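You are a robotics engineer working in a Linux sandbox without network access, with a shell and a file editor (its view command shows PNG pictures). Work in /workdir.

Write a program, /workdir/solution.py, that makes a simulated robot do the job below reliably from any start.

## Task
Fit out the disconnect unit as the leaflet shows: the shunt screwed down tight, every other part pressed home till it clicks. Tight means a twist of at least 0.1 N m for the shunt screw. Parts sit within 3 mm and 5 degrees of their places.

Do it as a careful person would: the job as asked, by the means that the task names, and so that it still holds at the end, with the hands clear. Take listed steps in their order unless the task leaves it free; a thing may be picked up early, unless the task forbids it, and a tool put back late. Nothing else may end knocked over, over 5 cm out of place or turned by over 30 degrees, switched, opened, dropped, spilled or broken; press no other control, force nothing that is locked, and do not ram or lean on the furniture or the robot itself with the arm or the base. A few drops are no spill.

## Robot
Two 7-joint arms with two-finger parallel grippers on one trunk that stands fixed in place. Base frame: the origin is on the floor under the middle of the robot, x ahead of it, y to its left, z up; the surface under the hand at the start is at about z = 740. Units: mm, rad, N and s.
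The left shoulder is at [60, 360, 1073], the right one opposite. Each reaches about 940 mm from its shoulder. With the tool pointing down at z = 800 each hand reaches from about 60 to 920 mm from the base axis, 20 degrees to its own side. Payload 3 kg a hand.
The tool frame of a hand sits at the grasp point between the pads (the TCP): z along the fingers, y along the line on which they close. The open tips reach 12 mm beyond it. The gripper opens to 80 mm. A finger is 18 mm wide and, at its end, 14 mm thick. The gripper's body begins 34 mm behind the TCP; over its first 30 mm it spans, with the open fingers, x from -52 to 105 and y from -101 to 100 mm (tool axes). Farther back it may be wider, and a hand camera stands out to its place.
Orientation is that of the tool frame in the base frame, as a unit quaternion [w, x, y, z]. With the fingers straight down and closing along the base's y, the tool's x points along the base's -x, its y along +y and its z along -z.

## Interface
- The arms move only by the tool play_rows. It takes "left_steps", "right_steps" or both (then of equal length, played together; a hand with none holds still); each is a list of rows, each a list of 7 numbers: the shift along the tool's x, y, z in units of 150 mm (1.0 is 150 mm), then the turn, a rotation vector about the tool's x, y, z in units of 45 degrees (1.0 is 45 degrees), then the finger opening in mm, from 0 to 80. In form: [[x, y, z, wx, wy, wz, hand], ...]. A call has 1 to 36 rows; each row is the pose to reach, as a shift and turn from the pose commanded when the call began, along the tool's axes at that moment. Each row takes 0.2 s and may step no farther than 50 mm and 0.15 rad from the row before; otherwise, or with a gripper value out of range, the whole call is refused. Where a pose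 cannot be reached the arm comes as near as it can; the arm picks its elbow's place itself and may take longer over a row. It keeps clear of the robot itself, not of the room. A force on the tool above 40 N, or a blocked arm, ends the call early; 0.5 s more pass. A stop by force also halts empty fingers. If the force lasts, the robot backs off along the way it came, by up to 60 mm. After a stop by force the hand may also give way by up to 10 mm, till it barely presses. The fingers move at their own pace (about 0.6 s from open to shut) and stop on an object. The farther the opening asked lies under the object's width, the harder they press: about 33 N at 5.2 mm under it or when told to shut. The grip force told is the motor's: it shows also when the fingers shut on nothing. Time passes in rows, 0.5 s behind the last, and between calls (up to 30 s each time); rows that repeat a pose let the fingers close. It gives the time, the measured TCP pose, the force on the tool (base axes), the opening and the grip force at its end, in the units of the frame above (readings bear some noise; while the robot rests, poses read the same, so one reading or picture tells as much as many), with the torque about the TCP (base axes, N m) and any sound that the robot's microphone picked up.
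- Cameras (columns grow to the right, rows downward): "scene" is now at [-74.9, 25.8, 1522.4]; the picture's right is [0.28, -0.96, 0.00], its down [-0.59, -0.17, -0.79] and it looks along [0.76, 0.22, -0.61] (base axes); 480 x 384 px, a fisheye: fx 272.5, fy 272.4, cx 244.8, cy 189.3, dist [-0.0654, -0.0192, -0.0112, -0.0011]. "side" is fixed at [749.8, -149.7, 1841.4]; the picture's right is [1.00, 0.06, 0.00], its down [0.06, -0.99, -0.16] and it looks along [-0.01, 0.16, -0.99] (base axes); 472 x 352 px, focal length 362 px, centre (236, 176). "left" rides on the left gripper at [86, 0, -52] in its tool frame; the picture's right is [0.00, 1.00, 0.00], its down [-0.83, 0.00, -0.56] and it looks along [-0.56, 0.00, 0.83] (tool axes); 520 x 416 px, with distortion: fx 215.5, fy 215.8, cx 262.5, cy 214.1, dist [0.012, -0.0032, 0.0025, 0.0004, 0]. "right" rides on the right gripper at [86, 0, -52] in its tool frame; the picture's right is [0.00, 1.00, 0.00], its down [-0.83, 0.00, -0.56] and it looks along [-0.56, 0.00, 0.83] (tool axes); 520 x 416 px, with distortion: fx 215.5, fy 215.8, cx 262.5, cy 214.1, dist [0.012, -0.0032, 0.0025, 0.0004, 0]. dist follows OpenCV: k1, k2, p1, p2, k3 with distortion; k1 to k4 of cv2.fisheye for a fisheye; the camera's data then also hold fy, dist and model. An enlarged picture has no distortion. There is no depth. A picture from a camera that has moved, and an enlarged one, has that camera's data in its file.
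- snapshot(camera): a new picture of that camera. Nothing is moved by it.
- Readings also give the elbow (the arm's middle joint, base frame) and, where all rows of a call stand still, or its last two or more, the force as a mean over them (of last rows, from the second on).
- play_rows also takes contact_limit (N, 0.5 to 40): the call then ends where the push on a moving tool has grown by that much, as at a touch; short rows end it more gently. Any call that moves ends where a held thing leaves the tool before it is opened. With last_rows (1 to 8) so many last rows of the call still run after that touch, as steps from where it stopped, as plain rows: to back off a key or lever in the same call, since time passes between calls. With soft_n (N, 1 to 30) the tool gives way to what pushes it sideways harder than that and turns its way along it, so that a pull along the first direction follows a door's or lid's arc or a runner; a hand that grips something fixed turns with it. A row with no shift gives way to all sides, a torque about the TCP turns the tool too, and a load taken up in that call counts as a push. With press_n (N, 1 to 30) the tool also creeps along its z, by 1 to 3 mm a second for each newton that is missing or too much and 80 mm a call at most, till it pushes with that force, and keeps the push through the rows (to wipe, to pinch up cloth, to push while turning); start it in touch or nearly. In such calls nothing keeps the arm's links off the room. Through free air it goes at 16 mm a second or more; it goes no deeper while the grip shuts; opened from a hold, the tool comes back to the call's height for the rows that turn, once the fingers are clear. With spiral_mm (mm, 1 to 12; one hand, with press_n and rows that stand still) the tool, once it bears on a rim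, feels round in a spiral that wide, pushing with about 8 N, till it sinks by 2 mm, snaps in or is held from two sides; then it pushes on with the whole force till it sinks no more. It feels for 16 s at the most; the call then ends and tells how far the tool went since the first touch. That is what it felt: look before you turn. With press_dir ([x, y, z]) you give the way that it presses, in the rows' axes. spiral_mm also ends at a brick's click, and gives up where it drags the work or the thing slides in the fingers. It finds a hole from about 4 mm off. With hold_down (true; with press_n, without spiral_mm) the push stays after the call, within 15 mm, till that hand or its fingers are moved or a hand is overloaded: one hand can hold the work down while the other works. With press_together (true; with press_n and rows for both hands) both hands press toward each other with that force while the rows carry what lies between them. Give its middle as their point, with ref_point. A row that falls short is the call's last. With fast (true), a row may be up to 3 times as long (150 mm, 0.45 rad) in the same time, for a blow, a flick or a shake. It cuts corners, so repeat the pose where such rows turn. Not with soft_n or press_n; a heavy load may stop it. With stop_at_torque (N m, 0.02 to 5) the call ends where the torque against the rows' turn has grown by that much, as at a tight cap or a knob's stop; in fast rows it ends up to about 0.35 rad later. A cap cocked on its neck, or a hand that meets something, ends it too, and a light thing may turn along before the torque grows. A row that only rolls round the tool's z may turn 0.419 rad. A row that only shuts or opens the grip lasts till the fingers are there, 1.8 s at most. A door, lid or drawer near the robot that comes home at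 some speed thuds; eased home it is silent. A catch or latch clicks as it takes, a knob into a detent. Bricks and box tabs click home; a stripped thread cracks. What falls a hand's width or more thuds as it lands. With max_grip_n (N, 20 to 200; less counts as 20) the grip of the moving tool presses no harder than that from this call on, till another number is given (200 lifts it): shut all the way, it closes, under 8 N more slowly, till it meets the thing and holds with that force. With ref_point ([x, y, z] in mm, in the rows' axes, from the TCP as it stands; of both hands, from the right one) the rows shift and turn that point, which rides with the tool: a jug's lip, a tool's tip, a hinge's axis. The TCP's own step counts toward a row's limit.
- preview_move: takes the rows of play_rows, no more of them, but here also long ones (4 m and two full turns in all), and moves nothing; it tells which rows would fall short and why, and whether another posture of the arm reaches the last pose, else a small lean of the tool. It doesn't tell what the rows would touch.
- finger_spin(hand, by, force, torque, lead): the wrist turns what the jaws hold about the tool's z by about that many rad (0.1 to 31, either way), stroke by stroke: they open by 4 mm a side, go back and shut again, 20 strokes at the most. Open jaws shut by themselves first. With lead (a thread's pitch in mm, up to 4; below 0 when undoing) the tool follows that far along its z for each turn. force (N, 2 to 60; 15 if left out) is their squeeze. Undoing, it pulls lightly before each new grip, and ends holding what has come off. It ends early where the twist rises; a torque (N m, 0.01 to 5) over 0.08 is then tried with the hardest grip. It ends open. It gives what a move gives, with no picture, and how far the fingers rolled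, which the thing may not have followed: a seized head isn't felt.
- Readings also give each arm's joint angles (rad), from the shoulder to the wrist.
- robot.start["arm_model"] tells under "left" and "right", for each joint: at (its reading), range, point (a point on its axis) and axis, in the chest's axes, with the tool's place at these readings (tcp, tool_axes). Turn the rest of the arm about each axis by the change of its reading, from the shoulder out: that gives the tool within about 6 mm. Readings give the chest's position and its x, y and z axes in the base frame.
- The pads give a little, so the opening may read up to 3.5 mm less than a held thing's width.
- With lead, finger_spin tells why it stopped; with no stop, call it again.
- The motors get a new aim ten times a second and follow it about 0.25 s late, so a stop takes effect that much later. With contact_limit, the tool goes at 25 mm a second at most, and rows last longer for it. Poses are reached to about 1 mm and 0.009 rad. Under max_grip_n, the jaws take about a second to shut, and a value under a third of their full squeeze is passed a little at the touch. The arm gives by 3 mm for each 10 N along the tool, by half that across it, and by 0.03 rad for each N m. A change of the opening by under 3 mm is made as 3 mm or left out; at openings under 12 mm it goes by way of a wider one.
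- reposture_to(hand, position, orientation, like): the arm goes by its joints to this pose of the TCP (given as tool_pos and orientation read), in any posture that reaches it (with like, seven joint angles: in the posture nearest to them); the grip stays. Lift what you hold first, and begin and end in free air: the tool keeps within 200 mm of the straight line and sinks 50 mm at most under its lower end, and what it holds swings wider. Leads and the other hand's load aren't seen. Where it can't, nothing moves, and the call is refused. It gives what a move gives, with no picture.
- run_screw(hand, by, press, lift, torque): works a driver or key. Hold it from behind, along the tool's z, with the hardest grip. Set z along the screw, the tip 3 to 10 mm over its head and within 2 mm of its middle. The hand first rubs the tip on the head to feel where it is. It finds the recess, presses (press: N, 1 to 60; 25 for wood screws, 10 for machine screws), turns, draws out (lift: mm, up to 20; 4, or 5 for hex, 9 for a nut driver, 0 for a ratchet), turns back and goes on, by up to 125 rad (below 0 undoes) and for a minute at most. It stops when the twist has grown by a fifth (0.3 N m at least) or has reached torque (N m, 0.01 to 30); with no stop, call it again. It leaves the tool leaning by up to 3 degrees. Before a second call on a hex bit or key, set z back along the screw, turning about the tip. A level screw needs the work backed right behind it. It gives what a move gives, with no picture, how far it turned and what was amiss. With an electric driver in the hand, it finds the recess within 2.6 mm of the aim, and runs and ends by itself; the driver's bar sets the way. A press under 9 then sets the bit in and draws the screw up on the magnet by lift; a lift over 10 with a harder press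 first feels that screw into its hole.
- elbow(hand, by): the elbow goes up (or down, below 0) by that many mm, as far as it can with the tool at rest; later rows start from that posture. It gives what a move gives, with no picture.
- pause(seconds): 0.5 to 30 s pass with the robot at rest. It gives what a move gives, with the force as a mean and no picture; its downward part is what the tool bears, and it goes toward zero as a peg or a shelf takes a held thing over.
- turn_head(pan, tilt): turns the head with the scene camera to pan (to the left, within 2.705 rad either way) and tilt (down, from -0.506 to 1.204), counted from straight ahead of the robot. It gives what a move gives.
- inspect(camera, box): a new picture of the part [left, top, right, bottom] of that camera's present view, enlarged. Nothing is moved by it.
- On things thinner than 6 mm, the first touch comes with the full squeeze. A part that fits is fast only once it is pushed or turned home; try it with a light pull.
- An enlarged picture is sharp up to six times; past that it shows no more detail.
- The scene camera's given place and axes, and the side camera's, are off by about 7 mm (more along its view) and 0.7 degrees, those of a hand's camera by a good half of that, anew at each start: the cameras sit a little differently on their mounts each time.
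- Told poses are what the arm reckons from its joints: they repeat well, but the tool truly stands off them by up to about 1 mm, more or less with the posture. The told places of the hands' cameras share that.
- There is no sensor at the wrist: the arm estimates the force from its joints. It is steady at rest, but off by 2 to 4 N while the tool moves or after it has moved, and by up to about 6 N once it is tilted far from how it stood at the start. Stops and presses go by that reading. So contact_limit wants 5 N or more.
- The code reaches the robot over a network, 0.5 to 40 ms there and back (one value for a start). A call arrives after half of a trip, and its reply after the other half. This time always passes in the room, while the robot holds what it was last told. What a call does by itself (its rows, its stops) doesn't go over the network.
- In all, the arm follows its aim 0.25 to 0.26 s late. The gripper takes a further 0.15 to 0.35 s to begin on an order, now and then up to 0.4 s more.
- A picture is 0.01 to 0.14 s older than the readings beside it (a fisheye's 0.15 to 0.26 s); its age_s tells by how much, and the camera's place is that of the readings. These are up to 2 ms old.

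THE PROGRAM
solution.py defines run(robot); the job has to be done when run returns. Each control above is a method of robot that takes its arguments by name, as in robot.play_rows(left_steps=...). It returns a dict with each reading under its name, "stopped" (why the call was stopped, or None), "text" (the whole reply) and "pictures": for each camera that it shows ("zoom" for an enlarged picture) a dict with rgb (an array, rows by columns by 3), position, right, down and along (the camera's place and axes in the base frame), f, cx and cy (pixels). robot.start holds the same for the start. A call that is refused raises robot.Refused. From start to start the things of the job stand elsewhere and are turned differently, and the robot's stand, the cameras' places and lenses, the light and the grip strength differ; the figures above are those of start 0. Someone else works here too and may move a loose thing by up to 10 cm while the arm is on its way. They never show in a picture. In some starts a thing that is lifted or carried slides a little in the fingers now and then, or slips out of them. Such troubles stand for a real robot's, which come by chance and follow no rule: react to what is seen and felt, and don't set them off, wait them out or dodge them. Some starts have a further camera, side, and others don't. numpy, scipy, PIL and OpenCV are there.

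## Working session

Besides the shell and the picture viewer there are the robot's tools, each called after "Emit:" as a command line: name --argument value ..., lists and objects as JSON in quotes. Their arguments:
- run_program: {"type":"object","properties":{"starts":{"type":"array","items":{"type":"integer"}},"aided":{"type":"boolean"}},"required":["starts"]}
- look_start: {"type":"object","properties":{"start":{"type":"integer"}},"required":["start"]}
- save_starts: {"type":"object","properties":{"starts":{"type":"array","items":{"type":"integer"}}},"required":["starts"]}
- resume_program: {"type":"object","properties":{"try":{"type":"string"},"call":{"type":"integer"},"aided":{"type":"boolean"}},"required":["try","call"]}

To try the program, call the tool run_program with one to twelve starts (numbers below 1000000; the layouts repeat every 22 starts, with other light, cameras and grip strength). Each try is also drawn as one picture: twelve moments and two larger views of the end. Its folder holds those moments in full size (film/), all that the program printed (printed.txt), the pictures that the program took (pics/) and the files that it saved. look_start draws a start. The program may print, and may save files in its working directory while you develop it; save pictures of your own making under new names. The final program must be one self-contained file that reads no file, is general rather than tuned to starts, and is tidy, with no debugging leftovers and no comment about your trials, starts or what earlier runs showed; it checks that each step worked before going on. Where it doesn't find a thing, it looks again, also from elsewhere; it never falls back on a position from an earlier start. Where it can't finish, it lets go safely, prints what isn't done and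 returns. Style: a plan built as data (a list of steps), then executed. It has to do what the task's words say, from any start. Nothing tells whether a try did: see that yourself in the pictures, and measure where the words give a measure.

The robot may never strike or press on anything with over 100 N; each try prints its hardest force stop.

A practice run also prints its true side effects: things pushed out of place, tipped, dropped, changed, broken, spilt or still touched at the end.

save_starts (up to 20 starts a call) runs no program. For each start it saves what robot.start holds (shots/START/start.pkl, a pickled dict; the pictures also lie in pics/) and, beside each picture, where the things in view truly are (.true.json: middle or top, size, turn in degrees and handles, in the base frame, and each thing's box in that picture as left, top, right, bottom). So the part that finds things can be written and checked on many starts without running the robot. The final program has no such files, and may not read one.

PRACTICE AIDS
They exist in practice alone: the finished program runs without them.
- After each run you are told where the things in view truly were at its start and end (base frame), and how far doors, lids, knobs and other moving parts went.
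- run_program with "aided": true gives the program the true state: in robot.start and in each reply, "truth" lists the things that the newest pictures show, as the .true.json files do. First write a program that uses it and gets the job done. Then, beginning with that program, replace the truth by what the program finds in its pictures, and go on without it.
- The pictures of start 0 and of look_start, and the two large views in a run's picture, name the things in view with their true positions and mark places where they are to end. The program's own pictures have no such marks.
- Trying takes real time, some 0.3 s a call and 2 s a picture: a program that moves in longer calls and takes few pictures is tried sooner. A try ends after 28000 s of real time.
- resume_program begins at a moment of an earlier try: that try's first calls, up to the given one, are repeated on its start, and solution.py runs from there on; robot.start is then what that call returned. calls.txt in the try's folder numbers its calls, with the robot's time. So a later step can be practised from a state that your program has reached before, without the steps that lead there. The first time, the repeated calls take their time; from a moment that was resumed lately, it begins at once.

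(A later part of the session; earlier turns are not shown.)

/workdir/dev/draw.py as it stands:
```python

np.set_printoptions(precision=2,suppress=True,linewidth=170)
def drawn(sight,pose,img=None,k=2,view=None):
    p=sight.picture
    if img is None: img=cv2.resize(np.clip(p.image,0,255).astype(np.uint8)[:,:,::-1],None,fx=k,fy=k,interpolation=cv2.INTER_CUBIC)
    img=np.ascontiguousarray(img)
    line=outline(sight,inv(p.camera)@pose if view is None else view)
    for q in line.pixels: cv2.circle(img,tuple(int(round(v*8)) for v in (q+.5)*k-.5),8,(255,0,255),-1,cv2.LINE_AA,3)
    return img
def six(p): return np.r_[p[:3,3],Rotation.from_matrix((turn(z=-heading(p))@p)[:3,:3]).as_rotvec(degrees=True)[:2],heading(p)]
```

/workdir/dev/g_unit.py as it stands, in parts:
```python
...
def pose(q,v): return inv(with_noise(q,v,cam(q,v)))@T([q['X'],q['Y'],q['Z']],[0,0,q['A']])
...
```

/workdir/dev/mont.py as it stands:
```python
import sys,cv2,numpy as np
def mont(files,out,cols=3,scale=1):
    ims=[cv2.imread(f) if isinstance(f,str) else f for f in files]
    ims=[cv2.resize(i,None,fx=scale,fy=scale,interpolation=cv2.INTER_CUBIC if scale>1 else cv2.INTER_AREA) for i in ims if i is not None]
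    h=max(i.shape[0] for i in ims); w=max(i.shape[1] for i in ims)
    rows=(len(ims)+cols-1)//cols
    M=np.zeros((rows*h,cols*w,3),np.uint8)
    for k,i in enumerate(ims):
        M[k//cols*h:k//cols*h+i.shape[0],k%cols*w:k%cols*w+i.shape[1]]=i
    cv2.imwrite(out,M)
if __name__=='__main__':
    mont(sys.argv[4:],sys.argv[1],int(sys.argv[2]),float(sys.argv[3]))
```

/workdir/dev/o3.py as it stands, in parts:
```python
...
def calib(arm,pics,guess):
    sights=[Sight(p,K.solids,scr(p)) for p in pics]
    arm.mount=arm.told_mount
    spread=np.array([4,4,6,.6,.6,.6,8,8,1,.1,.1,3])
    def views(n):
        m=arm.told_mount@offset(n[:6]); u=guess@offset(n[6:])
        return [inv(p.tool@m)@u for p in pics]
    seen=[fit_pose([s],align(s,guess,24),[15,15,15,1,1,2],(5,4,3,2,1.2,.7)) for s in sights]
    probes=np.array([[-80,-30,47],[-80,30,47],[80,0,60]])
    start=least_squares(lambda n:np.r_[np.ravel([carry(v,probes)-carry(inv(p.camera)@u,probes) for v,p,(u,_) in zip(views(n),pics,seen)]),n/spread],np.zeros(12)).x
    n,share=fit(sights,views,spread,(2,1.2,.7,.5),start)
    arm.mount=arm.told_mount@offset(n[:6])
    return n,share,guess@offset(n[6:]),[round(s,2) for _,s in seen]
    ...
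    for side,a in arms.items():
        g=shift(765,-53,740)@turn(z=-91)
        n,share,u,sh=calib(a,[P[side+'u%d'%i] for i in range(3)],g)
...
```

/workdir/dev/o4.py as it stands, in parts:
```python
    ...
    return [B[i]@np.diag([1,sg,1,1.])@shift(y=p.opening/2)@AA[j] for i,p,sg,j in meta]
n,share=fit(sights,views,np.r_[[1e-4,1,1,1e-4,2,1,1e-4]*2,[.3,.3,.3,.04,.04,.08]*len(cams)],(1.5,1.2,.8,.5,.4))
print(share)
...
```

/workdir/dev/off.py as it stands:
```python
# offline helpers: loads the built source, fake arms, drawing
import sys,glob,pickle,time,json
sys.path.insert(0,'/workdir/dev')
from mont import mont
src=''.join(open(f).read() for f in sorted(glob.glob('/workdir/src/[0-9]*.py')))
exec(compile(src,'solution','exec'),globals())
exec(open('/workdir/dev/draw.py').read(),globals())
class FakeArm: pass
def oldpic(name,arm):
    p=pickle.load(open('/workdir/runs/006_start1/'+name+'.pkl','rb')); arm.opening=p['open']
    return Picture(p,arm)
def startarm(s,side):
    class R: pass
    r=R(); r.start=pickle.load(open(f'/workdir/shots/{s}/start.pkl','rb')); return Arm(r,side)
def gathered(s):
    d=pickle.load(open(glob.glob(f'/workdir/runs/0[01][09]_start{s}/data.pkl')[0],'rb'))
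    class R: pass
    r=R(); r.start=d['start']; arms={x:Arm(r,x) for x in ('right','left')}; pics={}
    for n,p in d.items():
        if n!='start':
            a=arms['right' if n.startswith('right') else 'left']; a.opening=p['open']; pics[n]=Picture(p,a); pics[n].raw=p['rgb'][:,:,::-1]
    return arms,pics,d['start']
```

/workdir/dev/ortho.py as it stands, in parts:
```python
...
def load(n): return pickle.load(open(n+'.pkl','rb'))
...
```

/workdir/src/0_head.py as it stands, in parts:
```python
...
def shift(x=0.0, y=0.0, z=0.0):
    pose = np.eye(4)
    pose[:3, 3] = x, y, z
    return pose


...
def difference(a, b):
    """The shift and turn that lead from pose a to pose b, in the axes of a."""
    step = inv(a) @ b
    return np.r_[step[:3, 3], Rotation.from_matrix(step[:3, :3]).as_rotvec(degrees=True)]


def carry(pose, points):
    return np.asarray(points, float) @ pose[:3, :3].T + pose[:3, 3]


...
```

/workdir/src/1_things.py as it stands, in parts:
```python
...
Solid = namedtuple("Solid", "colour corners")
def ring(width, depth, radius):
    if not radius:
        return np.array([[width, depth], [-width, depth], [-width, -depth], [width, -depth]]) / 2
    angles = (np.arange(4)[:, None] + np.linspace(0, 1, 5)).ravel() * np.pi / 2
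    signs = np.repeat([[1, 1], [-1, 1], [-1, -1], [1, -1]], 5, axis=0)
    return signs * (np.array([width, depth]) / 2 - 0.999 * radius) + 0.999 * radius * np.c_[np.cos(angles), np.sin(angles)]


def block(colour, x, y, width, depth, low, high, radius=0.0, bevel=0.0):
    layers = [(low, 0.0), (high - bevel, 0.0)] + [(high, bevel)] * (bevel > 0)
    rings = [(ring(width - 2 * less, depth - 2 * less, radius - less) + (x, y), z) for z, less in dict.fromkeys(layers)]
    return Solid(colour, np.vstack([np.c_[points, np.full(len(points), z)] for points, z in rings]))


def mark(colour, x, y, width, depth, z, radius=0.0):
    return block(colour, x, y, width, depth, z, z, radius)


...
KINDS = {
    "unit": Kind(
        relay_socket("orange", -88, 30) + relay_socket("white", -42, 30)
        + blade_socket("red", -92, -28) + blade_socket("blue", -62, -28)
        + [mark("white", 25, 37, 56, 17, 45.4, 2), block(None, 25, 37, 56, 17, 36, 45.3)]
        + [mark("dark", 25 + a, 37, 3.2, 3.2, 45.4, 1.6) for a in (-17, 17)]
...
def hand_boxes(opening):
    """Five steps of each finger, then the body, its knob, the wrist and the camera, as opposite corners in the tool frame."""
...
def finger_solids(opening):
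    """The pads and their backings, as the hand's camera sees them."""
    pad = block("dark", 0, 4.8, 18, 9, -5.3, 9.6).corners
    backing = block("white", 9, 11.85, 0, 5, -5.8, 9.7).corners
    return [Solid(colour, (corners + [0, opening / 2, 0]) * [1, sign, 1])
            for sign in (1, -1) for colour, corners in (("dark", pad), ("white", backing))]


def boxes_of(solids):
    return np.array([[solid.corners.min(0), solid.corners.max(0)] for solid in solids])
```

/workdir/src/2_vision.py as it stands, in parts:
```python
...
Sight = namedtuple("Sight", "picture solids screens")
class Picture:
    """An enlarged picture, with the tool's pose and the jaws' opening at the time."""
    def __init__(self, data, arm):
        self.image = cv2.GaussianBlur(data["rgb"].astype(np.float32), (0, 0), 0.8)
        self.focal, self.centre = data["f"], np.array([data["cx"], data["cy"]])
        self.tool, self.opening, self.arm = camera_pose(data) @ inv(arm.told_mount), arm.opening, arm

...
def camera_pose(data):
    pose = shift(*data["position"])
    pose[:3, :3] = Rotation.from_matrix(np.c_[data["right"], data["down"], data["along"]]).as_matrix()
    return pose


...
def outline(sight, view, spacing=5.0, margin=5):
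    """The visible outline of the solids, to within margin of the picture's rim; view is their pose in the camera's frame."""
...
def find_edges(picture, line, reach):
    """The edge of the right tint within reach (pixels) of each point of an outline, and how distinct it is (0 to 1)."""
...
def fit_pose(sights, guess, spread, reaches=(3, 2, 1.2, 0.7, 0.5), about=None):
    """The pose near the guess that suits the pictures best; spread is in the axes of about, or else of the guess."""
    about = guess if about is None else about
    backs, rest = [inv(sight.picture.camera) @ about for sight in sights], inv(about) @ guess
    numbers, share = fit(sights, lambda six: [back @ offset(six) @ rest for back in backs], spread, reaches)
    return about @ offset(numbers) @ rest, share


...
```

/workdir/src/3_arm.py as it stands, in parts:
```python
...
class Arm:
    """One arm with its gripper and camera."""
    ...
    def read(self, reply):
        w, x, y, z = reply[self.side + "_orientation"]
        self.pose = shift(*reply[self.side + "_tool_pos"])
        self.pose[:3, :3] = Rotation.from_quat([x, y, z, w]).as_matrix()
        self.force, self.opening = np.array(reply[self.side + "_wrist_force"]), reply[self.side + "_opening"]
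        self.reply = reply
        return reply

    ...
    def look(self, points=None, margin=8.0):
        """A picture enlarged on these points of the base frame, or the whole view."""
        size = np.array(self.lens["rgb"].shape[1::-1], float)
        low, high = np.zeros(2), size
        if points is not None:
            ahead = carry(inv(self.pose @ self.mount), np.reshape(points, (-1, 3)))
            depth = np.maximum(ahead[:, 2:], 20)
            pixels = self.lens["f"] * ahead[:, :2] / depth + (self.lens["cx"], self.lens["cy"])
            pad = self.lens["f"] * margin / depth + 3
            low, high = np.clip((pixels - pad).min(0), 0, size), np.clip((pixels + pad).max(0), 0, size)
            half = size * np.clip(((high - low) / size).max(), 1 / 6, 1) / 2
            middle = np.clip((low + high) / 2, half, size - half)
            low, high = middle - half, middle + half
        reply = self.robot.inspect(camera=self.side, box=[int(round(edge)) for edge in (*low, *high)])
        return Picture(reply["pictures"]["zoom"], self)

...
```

View /workdir/view/m1.png

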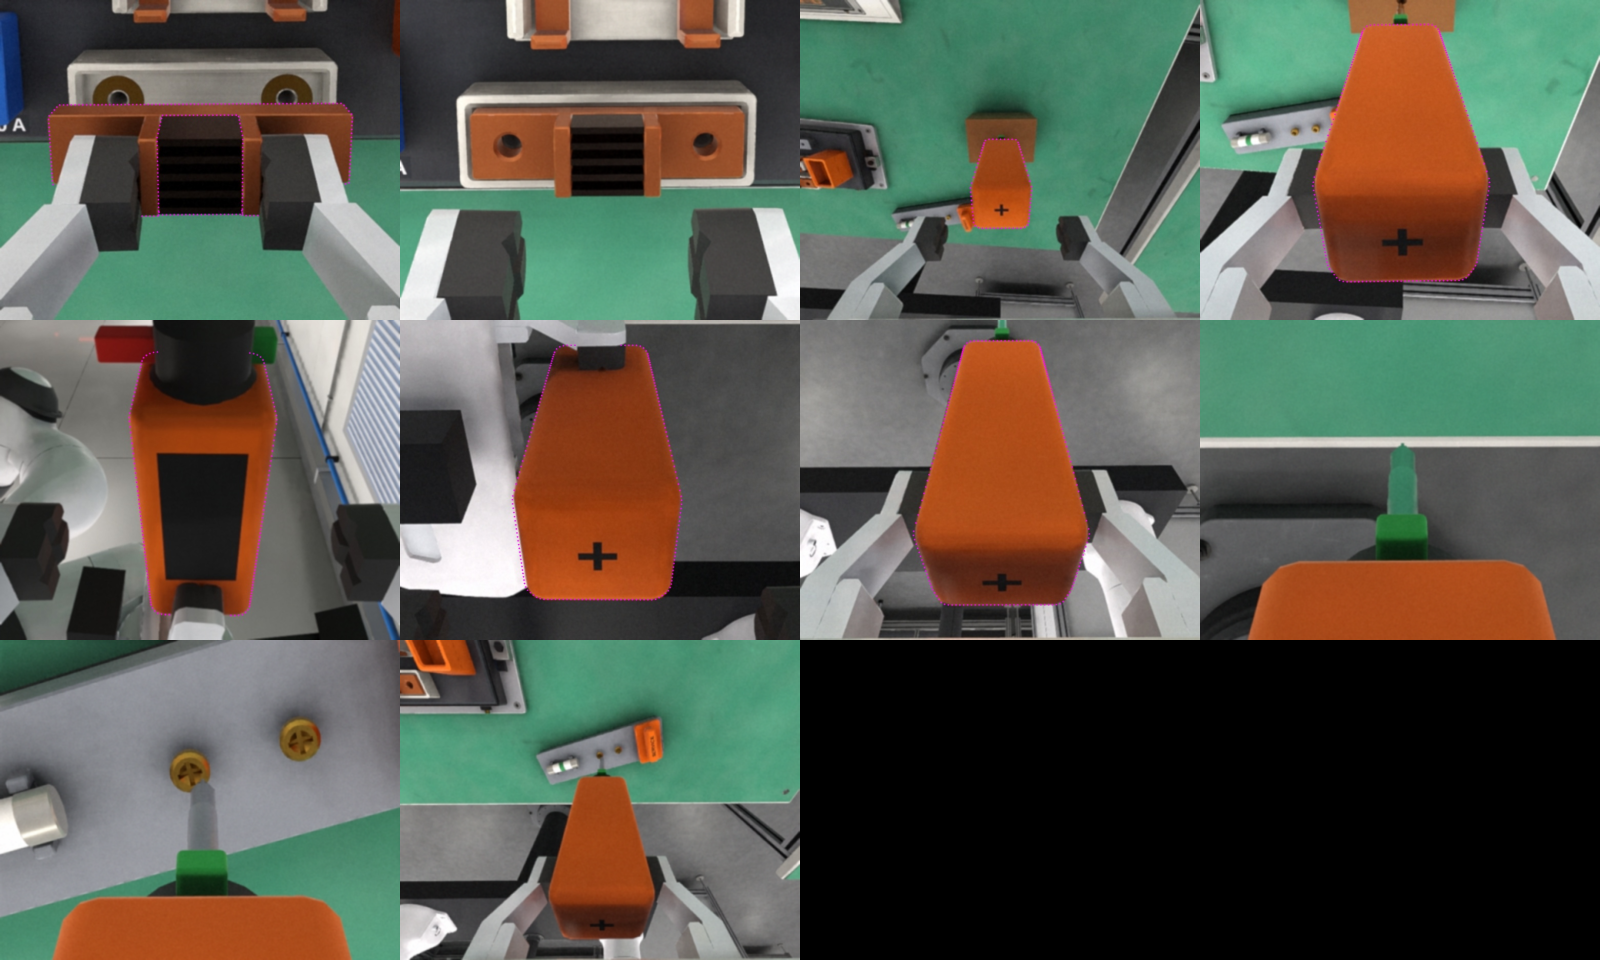

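```bash
cd /workdir/dev; cat >> off.py <<'EOF'
def kept(path):
    d=pickle.load(open('/workdir/runs/'+path+'.pkl','rb')); p=Picture.__new__(Picture); a=FakeArm(); a.mount=d['mount']
    p.image=d['image'].astype(np.float32); p.focal=d['focal']; p.centre=d['centre']; p.tool=d['tool']; p.opening=d['opening']; p.arm=a
    return p,d
EOF
cat > o10.py <<'EOF'
from off import *
def ray(p,pose,new,c):
    a,b=carry(inv(p.camera)@pose,c),carry(inv(p.camera)@new,c); return 'dist %.1f change %.2f'%(norm(a),norm(b)-norm(a))
st=pickle.load(open('/workdir/runs/012_start2/state_shunt.pkl','rb')); U=st['poses']['unit']
for path,name in (('012_start2/k004','unit'),('011_start2/k004','unit'),('011_start2/k009','unit')):
    p,d=kept(path); s=Sight(p,KINDS[name].solids,d['screens'])
    new,sh=fit_pose([s],d['pose'],[5,5,5,1,1,1]); print(path,six(new),round(sh,2),ray(p,U,new,[0,0,45]))
p,d=kept('012_start2/shunt'); g=st['poses']['shunt']; print(p.image.shape,p.focal,p.centre)
new,sh=fit_pose([Sight(p,KINDS['shunt'].solids,[])],g,[5,5,5,.1,.1,1]); print('shunt',six(new),sh,ray(p,g,new,[0,0,8]))
new,sh=fit_pose([Sight(p,KINDS['unit'].solids,[(g,boxes_of(KINDS['shunt'].solids))])],U,[5,5,5,.1,.1,1]); print('unit in shunt pic',six(new),sh,ray(p,U,new,[5,-37,50]))
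for path in ('012_start2/k001','012_start2/k003','012_start2/k004','012_start2/shunt','011_start2/k001','011_start2/k004','011_start2/k006'):
    p,d=kept(path); new,sh=fit_pose([Sight(p,finger_solids(p.opening),[])],p.tool,[3,3,3,.01,.01,.01]); print(path,'fingers',difference(p.tool,new)[:3],round(sh,2),p.opening,round(p.focal))
print(open('/workdir/runs/012_start2/pics/'+sorted(__import__('os').listdir('/workdir/runs/012_start2/pics'))[-4]).read()[:700])
EOF
python3 o10.py
```

```text
012_start2/k004 [768.29 -50.92 740.2    0.02   0.   -89.87] 0.99 dist 131.1 change -0.24
011_start2/k004 [768.84 -49.36 740.11  -0.     0.32 -89.88] 0.93 dist 139.3 change 0.11
011_start2/k009 [768.64 -49.91 740.16   0.03   0.24 -89.89] 0.96 dist 175.0 change 0.37
(417, 520, 3) 724.1 [270.1  52.6]
shunt [730.58 -56.08 787.87  -0.02  -0.02  90.15] 1.0 dist 148.3 change 0.32
unit in shunt pic [767.95 -50.82 739.97   0.03   0.03 -89.88] 1.0 dist 153.7 change 0.42
012_start2/k001 fingers [ 0.24  0.07 -0.4 ] 0.74 25.4 567
012_start2/k003 fingers [ 0.24  0.06 -0.38] 0.77 25.4 562
012_start2/k004 fingers [ 0.32 -0.05 -0.22] 0.73 25.4 217
012_start2/shunt fingers [ 0.02  0.09 -0.3 ] 0.86 29.6 724
011_start2/k001 fingers [ 0.4   0.07 -0.52] 0.63 8.2 775
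011_start2/k004 fingers [ 0.32 -0.01 -0.46] 0.68 8.2 217
011_start2/k006 fingers [-0.01  0.06 -0.35] 0.69 27.7 725
{"position": [725.2, -298.5, 1032.8], "right": [0.0061, -1.0, 0.0073], "down": [-0.8298, -0.001, 0.5581], "along": [-0.5581, -0.0094, -0.8297], "f": 1285.2, "cx": 266.1, "cy": 560.9, "age_s": 0.107}
```

```bash
cd /workdir/dev; cat > o10.py <<'EOF'
from off import *
st=pickle.load(open('/workdir/runs/012_start2/state_overscrew.pkl','rb')); a=st['arms']['right']
print(a['told_mount'][:3,3],a['mount'][:3,3]); p,d=kept('012_start2/tip1'); print(difference(a['pose'],p.tool))
p,d=kept('012_start2/k001'); print(six(p.tool),six(d['pose']))
EOF
python3 o10.py; sed -n '1,16p' ../runs/012_start2/trace.txt | cut -c1-140
```

```text
[ 87.4  -0.5 -51.9] [ 83.26   0.62 -50.78]
[-1.94  0.86 -0.28 -0.11 -0.06 -0.02]
[ 881.19 -204.45  761.83    0.02 -156.09  167.59] [ 883.79 -205.07  739.73    1.21    0.1    77.75]
  [97] 96.5 play_rows l  p[439.2, 421.0, 1090.6] F[1.3, 0.2, -2.0] o75.7 g0.2 
  [98] 102.0 play_rows r  p[887.0, -201.8, 807.3] F[0.6, -1.1, 0.9] o35.9 g0.1 
seen shunt [-2.89  4.04 -0.23  0.    0.   -0.45] tool [ 882.96 -204.32  762.6     0.   -156.    167.5 ]
  [100] 103.5 play_rows r  p[883.0, -204.8, 806.6] F[-0.2, -1.2, -0.6] o35.9 g0.1 
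seen shunt [ 0.73 -0.06  0.1   0.    0.    0.08] tool [ 883.19 -203.62  762.7     0.   -156.01  167.58]
  [102] 104.4 play_rows r  p[882.6, -203.6, 781.6] F[0.3, -1.7, -0.7] o35.9 g0.0 
  [103] 106.2 play_rows r {'contact_limit': 10} p[883.2, -203.7, 762.4] F[0.1, -1.8, 0.7] o35.9 g0.0 
  [104] 107.5 play_rows r  p[883.2, -203.8, 762.2] F[0.0, -1.5, 0.9] o25.4 g29.3 
in hand shunt [-2.36 -0.09 -0.51 -0.08  1.22  0.13] 1.0 k001
  [106] 108.7 play_rows r  p[883.1, -203.4, 776.8] F[-0.2, -0.7, 0.7] o25.4 g28.7 
  [107] 109.8 play_rows r  p[883.0, -203.8, 806.7] F[-0.1, -1.3, -0.8] o25.4 g28.9 
in hand shunt [-0.12  0.01  0.01  0.    0.37 -0.01] 1.0 k002
  [109] 113.3 play_rows r  p[728.6, -54.6, 834.0] F[-0.6, -0.5, -1.0] o25.4 g29.5 
in hand shunt [-0.04 -0.02 -0.02  0.01  0.18  0.03] 0.99 k003
unit [ 1.32 -1.2   0.28 -0.   -0.   -0.  ] 0.99 k004
  [112] 114.2 play_rows r  p[727.5, -56.4, 814.8] F[-0.3, -0.2, -0.5] o25.4 g29.5 
```

```bash
cd /workdir/dev; cat > o10.py <<'EOF'
from off import *
for side,names in (('right',['u0a','u2a','u5a','f1a','d1','s2','g50']),('left',['v0','v2','c1','h0a'])):
    a=startarm(1,side); print(side,'start',a.told_mount[:3,3])
    for n in names:
        p=pickle.load(open('/workdir/runs/006_start1/'+n+'.pkl','rb')); T=shift(*p['tp']); T[:3,:3]=p['tR']
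        m=inv(T)@camera_pose(p); print('  ',n,m[:3,3],difference(a.told_mount,m)[3:])
for s in (2,3,4,5):
    a=startarm(s,'right'); arms,P,st=gathered(s); print(s,a.told_mount[:3,3],arms['right'].told_mount[:3,3],arms['left'].told_mount[:3,3])
st=pickle.load(open('/workdir/runs/011_start2/state_ready.pkl','rb')); print([a['told_mount'][:3,3] for a in st['arms'].values()], st['arms']['right']['reply'].keys())
EOF
python3 o10.py
```

```text
right start [ 87.7  -0.5 -52.3]
   u0a [ 87.6   -0.48 -51.92] [-0.01  0.11 -0.02]
   u2a [ 87.35  -0.18 -51.89] [-0.01 -0.01 -0.01]
   u5a [ 85.9    0.93 -52.5 ] [ 0.16 -0.11 -0.06]
   f1a [ 85.41   0.4  -52.91] [ 0.26 -0.16 -0.1 ]
   d1 [ 87.44  -0.3  -52.22] [-0.03  0.03 -0.02]
   s2 [ 85.54   0.5  -53.09] [ 0.17 -0.16 -0.05]
   g50 [ 85.64   0.42 -52.57] [ 0.16 -0.09 -0.17]
left start [ 87.8  -0.3 -50.9]
   v0 [ 85.08   0.81 -51.98] [ 0.13 -0.16 -0.02]
   v2 [ 86.99  -0.9  -50.97] [-0.    0.03  0.11]
   c1 [ 87.21  -1.21 -51.03] [ 0.12 -0.02  0.04]
   h0a [ 87.54  -0.34 -51.38] [ 0.08 -0.08  0.04]
2 [ 87.4  -0.5 -51.9] [ 87.4  -0.5 -51.9] [ 87.5  -0.2 -51.3]
3 [ 86.3   -0.77 -51.8 ] [ 86.3   -0.77 -51.8 ] [ 86.1  -0.8 -51.2]
4 [ 86.5   1.  -52.2] [ 86.5   1.  -52.2] [ 86.6    0.73 -51.37]
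5 [ 87.    -1.1  -52.17] [ 87.    -1.1  -52.17] [ 87.4  -0.9 -51.1]
[array([ 87.5,  -0.2, -51.3]), array([ 87.4,  -0.5, -51.9])] dict_keys(['stopped', 'text', 'time_s', 'left_tool_pos', 'left_orientation', 'left_wrist_force', 'left_ft_torque', 'left_opening', 'left_grip_force', 'left_joint angles', 'left_elbow', 'right_tool_pos', 'right_orientation', 'right_wrist_force', 'right_ft_torque', 'right_opening', 'right_grip_force', 'right_joint angles', 'right_elbow', "right joints allow a turn about the tool's z of", 'chest position', 'chest axes', 'head pan, tilt', 'truth', 'pictures'])
```

```bash
cd /workdir/dev; python3 - <<'EOF'
s=open('off.py').read()
s=s.replace("arms={x:Arm(r,x) for x in ('right','left')}; pics={}","arms={x:Arm(r,x) for x in ('right','left')}; pics={}\n    for a in arms.values(): a.told_mount[:3,3]=86,0,-52")
s=s.replace("a.opening=p['open']; pics[n]=Picture(p,a)","a.opening=p['open']; a.pose=camera_pose(p)@inv(a.told_mount); pics[n]=Picture(p,a)")
s=s.replace("arm.opening=p['open']\n","arm.opening=p['open']; arm.pose=shift(*p['tp']); arm.pose[:3,:3]=p['tR']\n")
open('off.py','w').write(s)
p='../src/2_vision.py'; s=open(p).read()
s=s.replace("self.tool, self.opening, self.arm = camera_pose(data) @ inv(arm.told_mount), arm.opening, arm","self.tool, self.opening, self.arm = arm.pose, arm.opening, arm")
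open(p,'w').write(s)
p='../src/3_arm.py'; s=open(p).read()
s=s.replace('''        reply = self.robot.inspect(camera=self.side, box=[int(round(edge)) for edge in (*low, *high)])
        return Picture(reply["pictures"]["zoom"], self)''','''        self.read(self.robot.inspect(camera=self.side, box=[int(round(edge)) for edge in (*low, *high)]))
        return Picture(self.reply["pictures"]["zoom"], self)''')
open(p,'w').write(s)
EOF
sed -i 's/g=shift(765,-53,740)/g=shift(765,-51,740)/' o3.py; sed -i 's/\[\[-80,-30,47\]/[[-82,-30,47]/' o3.py; python3 o3.py | cut -c1-110; sed -i 's/\[.3,.3,.3,.04,.04,.08\]/[.3,.3,.3,.02,.02,.08]/' o4.py; python3 o4.py | sed -n '1,24p' | awk 'NR==1||NR==2||NR==5||NR==10||NR==12||NR>12'; sed 's/\[1e-4,1,1,1e-4,2,1,1e-4\]/[2,1,1,1,2,1,1e-4]/' o4.py > o4b.py; python3 o4b.py | awk 'NR==1||NR==2||NR==5||NR==10||NR==12'
```

```text
2 right [ 0.22  2.39  1.92  0.09 -0.04  0.21] [768.62 -50.64 740.68   0.02   0.   -89.86] 0.97 [np.float64(0.9
2 left [-1.01 -0.32 -9.71 -0.03 -0.1  -0.27] [768.53 -49.68 742.39   0.01   0.02 -89.93] 0.96 [np.float64(0.95
3 right [-3.87 -3.19 -2.36  0.4   0.12 -0.1 ] [770.43 -51.21 740.38   0.02   0.02 -90.  ] 0.96 [np.float64(0.9
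3 left [ 3.03 -1.11 -1.3  -0.04 -0.3  -0.04] [769.96 -51.27 739.68  -0.01  -0.02 -89.91] 0.97 [np.float64(0.97
4 right [-0.91 -0.11 -1.89  0.35  0.18 -0.29] [769.81 -49.05 740.25   0.03   0.03 -89.93] 0.98 [np.float64(0.9
4 left [ 3.96  0.1   1.35  0.3  -0.35 -0.19] [769.1  -49.69 741.46   0.01  -0.02 -90.11] 0.88 [np.float64(0.98
5 right [-1.14 -0.64 -3.78 -0.6  -0.19 -0.17] [769.96 -50.82 740.46   0.01   0.02 -90.11] 0.99 [np.float64(0.9
5 left [ 2.78 -2.93  1.11  0.16  0.18 -0.52] [769.26 -50.99 739.36  -0.     0.03 -90.14] 0.98 [np.float64(0.99
6 right [-3.9  -1.32  0.44 -0.25 -0.07 -0.14] [768.94 -49.18 740.54   0.01   0.02 -89.76] 0.97 [np.float64(0.9
6 left [-1.49 -1.05  7.46  0.15  0.35 -0.33] [768.79 -49.84 739.36  -0.     0.03 -90.14] 0.97 [np.float64(0.96
7 right [-6.67 -0.9   0.42 -0.23 -0.36  0.16] [769.99 -49.02 740.3    0.03   0.04 -89.92] 0.97 [np.float64(0.9
7 left [-3.04 -2.55 -4.54 -0.14 -0.38  0.06] [769.75 -48.91 738.87   0.     0.01 -89.84] 0.95 [np.float64(0.94
0.7997952051949462
[[ 9.    0.11  9.28]
 [-9.    8.98 -5.12]
 [ 9.   14.07  9.44]
 [ 9.    9.07 -6.08]]
[[ 0.32 -0.46  0.83  0.01  0.    0.01]
 [ 0.29 -0.05  0.32  0.    0.   -0.01]
 [ 0.19 -0.09 -0.13  0.    0.   -0.  ]
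 [-0.03  0.11  0.1   0.   -0.    0.01]
 [ 0.24 -0.54 -0.59  0.    0.    0.  ]
 [ 0.43 -1.37  0.03  0.01  0.    0.01]
 [ 0.21  0.29 -0.42 -0.    0.   -0.02]
 [-0.19  0.12 -0.08 -0.   -0.   -0.  ]
 [ 0.08 -0.24 -0.29  0.    0.    0.02]
 [-0.13  0.05 -0.22 -0.   -0.    0.01]
 [ 0.21  0.07 -0.44 -0.    0.    0.03]
 [-0.18  0.23 -0.64 -0.   -0.    0.05]]
0.8122187006129047
[[ 9.67  0.12  8.58]
 [-9.28  8.5  -5.29]
 [ 8.28 14.36  9.79]
 [ 8.28  9.33 -5.8 ]]
```

```bash
cd /workdir; python3 - <<'EOF'
p='src/1_things.py'; s=open(p).read()
s=s.replace('block("dark", 0, 4.8, 18, 9, -5.3, 9.6)','block("dark", 0, 4.55, 18, 8.9, -5.15, 9.3)').replace('block("white", 9, 11.85, 0, 5, -5.8, 9.7)','block("white", 9, 11.55, 0, 5, -6.1, 9.45)')
open(p,'w').write(s)
EOF
cd dev; cat > o11.py <<'EOF'
from off import *
names=['k005','k006','k007','k008','k009','k010','tip0','tip2']
P=[kept('012_start2/'+n) for n in names]
def solids(q):
    w=41.8+q[0]; r=5.6+q[1]; b=3+q[2]; lo=116+q[3]; hi=219.5
    rings=[(ring(w-2*l,w-2*l,max(r-l,.3)),z) for z,l in ((lo,q[4]+1),(lo+q[4]+1,0),(hi-b,0),(hi-b*.29,b*.29),(hi,b))]
    return [Solid('orange',np.vstack([np.c_[p,np.full(len(p),z)] for p,z in rings])),mark('dark',0,0,12+q[5],2+q[6],hi),mark('dark',0,0,2+q[6],12+q[5],hi)]
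def cost(q,show=False):
    S=solids(q); res=[]; ims=[]
    for (p,d),n in zip(P,names):
        if n=='tip0': continue
        scr=d.get('screens',[(p.tool,hand_boxes(p.opening)[:-1])]); s=Sight(p,S,scr)
        pose,sh=fit_pose([s],d['pose'],[3,3,3,1,1,1],(1.5,1,.6,.5),about=d['pose']@shift(z=190))
        line=outline(s,inv(p.camera)@pose); sc=p.focal/carry(inv(p.camera)@pose,line.points)[:,2]
        e,w=find_edges(p,line,3); m=((line.pixels-e)*line.normals).sum(1)/sc
        res.append(np.mean(w*np.minimum(m**2,.3**2)+(1-w)*.09))
        if show:
            print(n,round(sh,2),difference(d['pose'],pose),np.sqrt(res[-1]).round(3))
            if n in('k010','k008'): ims.append(drawn(s,pose,k=1.6))
            if n=='k010':
                hold=inv(p.tool)@pose
                for m in ('tip0','tip1'):
                    p2,_=kept('012_start2/'+m); ims.append(drawn(Sight(p2,[block('dark',0,0,6,6,10,88,3),block('dark',0,0,1,1,0,2,.5)],[]),p2.tool@hold,k=1.6))
    if show: mont(ims,'../view/m1.png',2,1)
    return np.mean(res)
from scipy.optimize import minimize
r=minimize(cost,np.zeros(7),method='Nelder-Mead',options=dict(maxfev=150,initial_simplex=np.vstack([np.zeros(7),np.diag([.5,1.5,1.5,1.5,1,1.5,.5])])))
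print(r.x,np.sqrt(r.fun),np.sqrt(cost(np.zeros(7)))); cost(r.x,True)
EOF
time python3 o11.py
```

```text
[ 0.17  1.08  2.93  0.72 -0.47 -2.14  0.23] 0.12012780476399244 0.18230045698236053
k005 0.97 [ 0.14 -1.03  0.46 -0.34 -0.11  0.31] 0.147
k006 0.97 [ 0.28 -0.59  1.51  0.1  -0.13  0.51] 0.107
k007 0.96 [ 0.04 -0.62  1.53  0.08 -0.05  0.58] 0.112
k008 0.81 [-0.61 -0.02 -0.64 -0.    0.51  0.05] 0.141
k009 0.95 [ 0.06 -0.71  1.25 -0.02 -0.05  0.35] 0.106
k010 0.98 [ 0.11 -1.44  1.19 -0.23 -0.05  0.22] 0.09
tip2 0.98 [ 0.38 -1.51  1.12 -0.2  -0.12  0.17] 0.128
real	0m24.947s
user	0m24.855s
sys	0m0.106s
```

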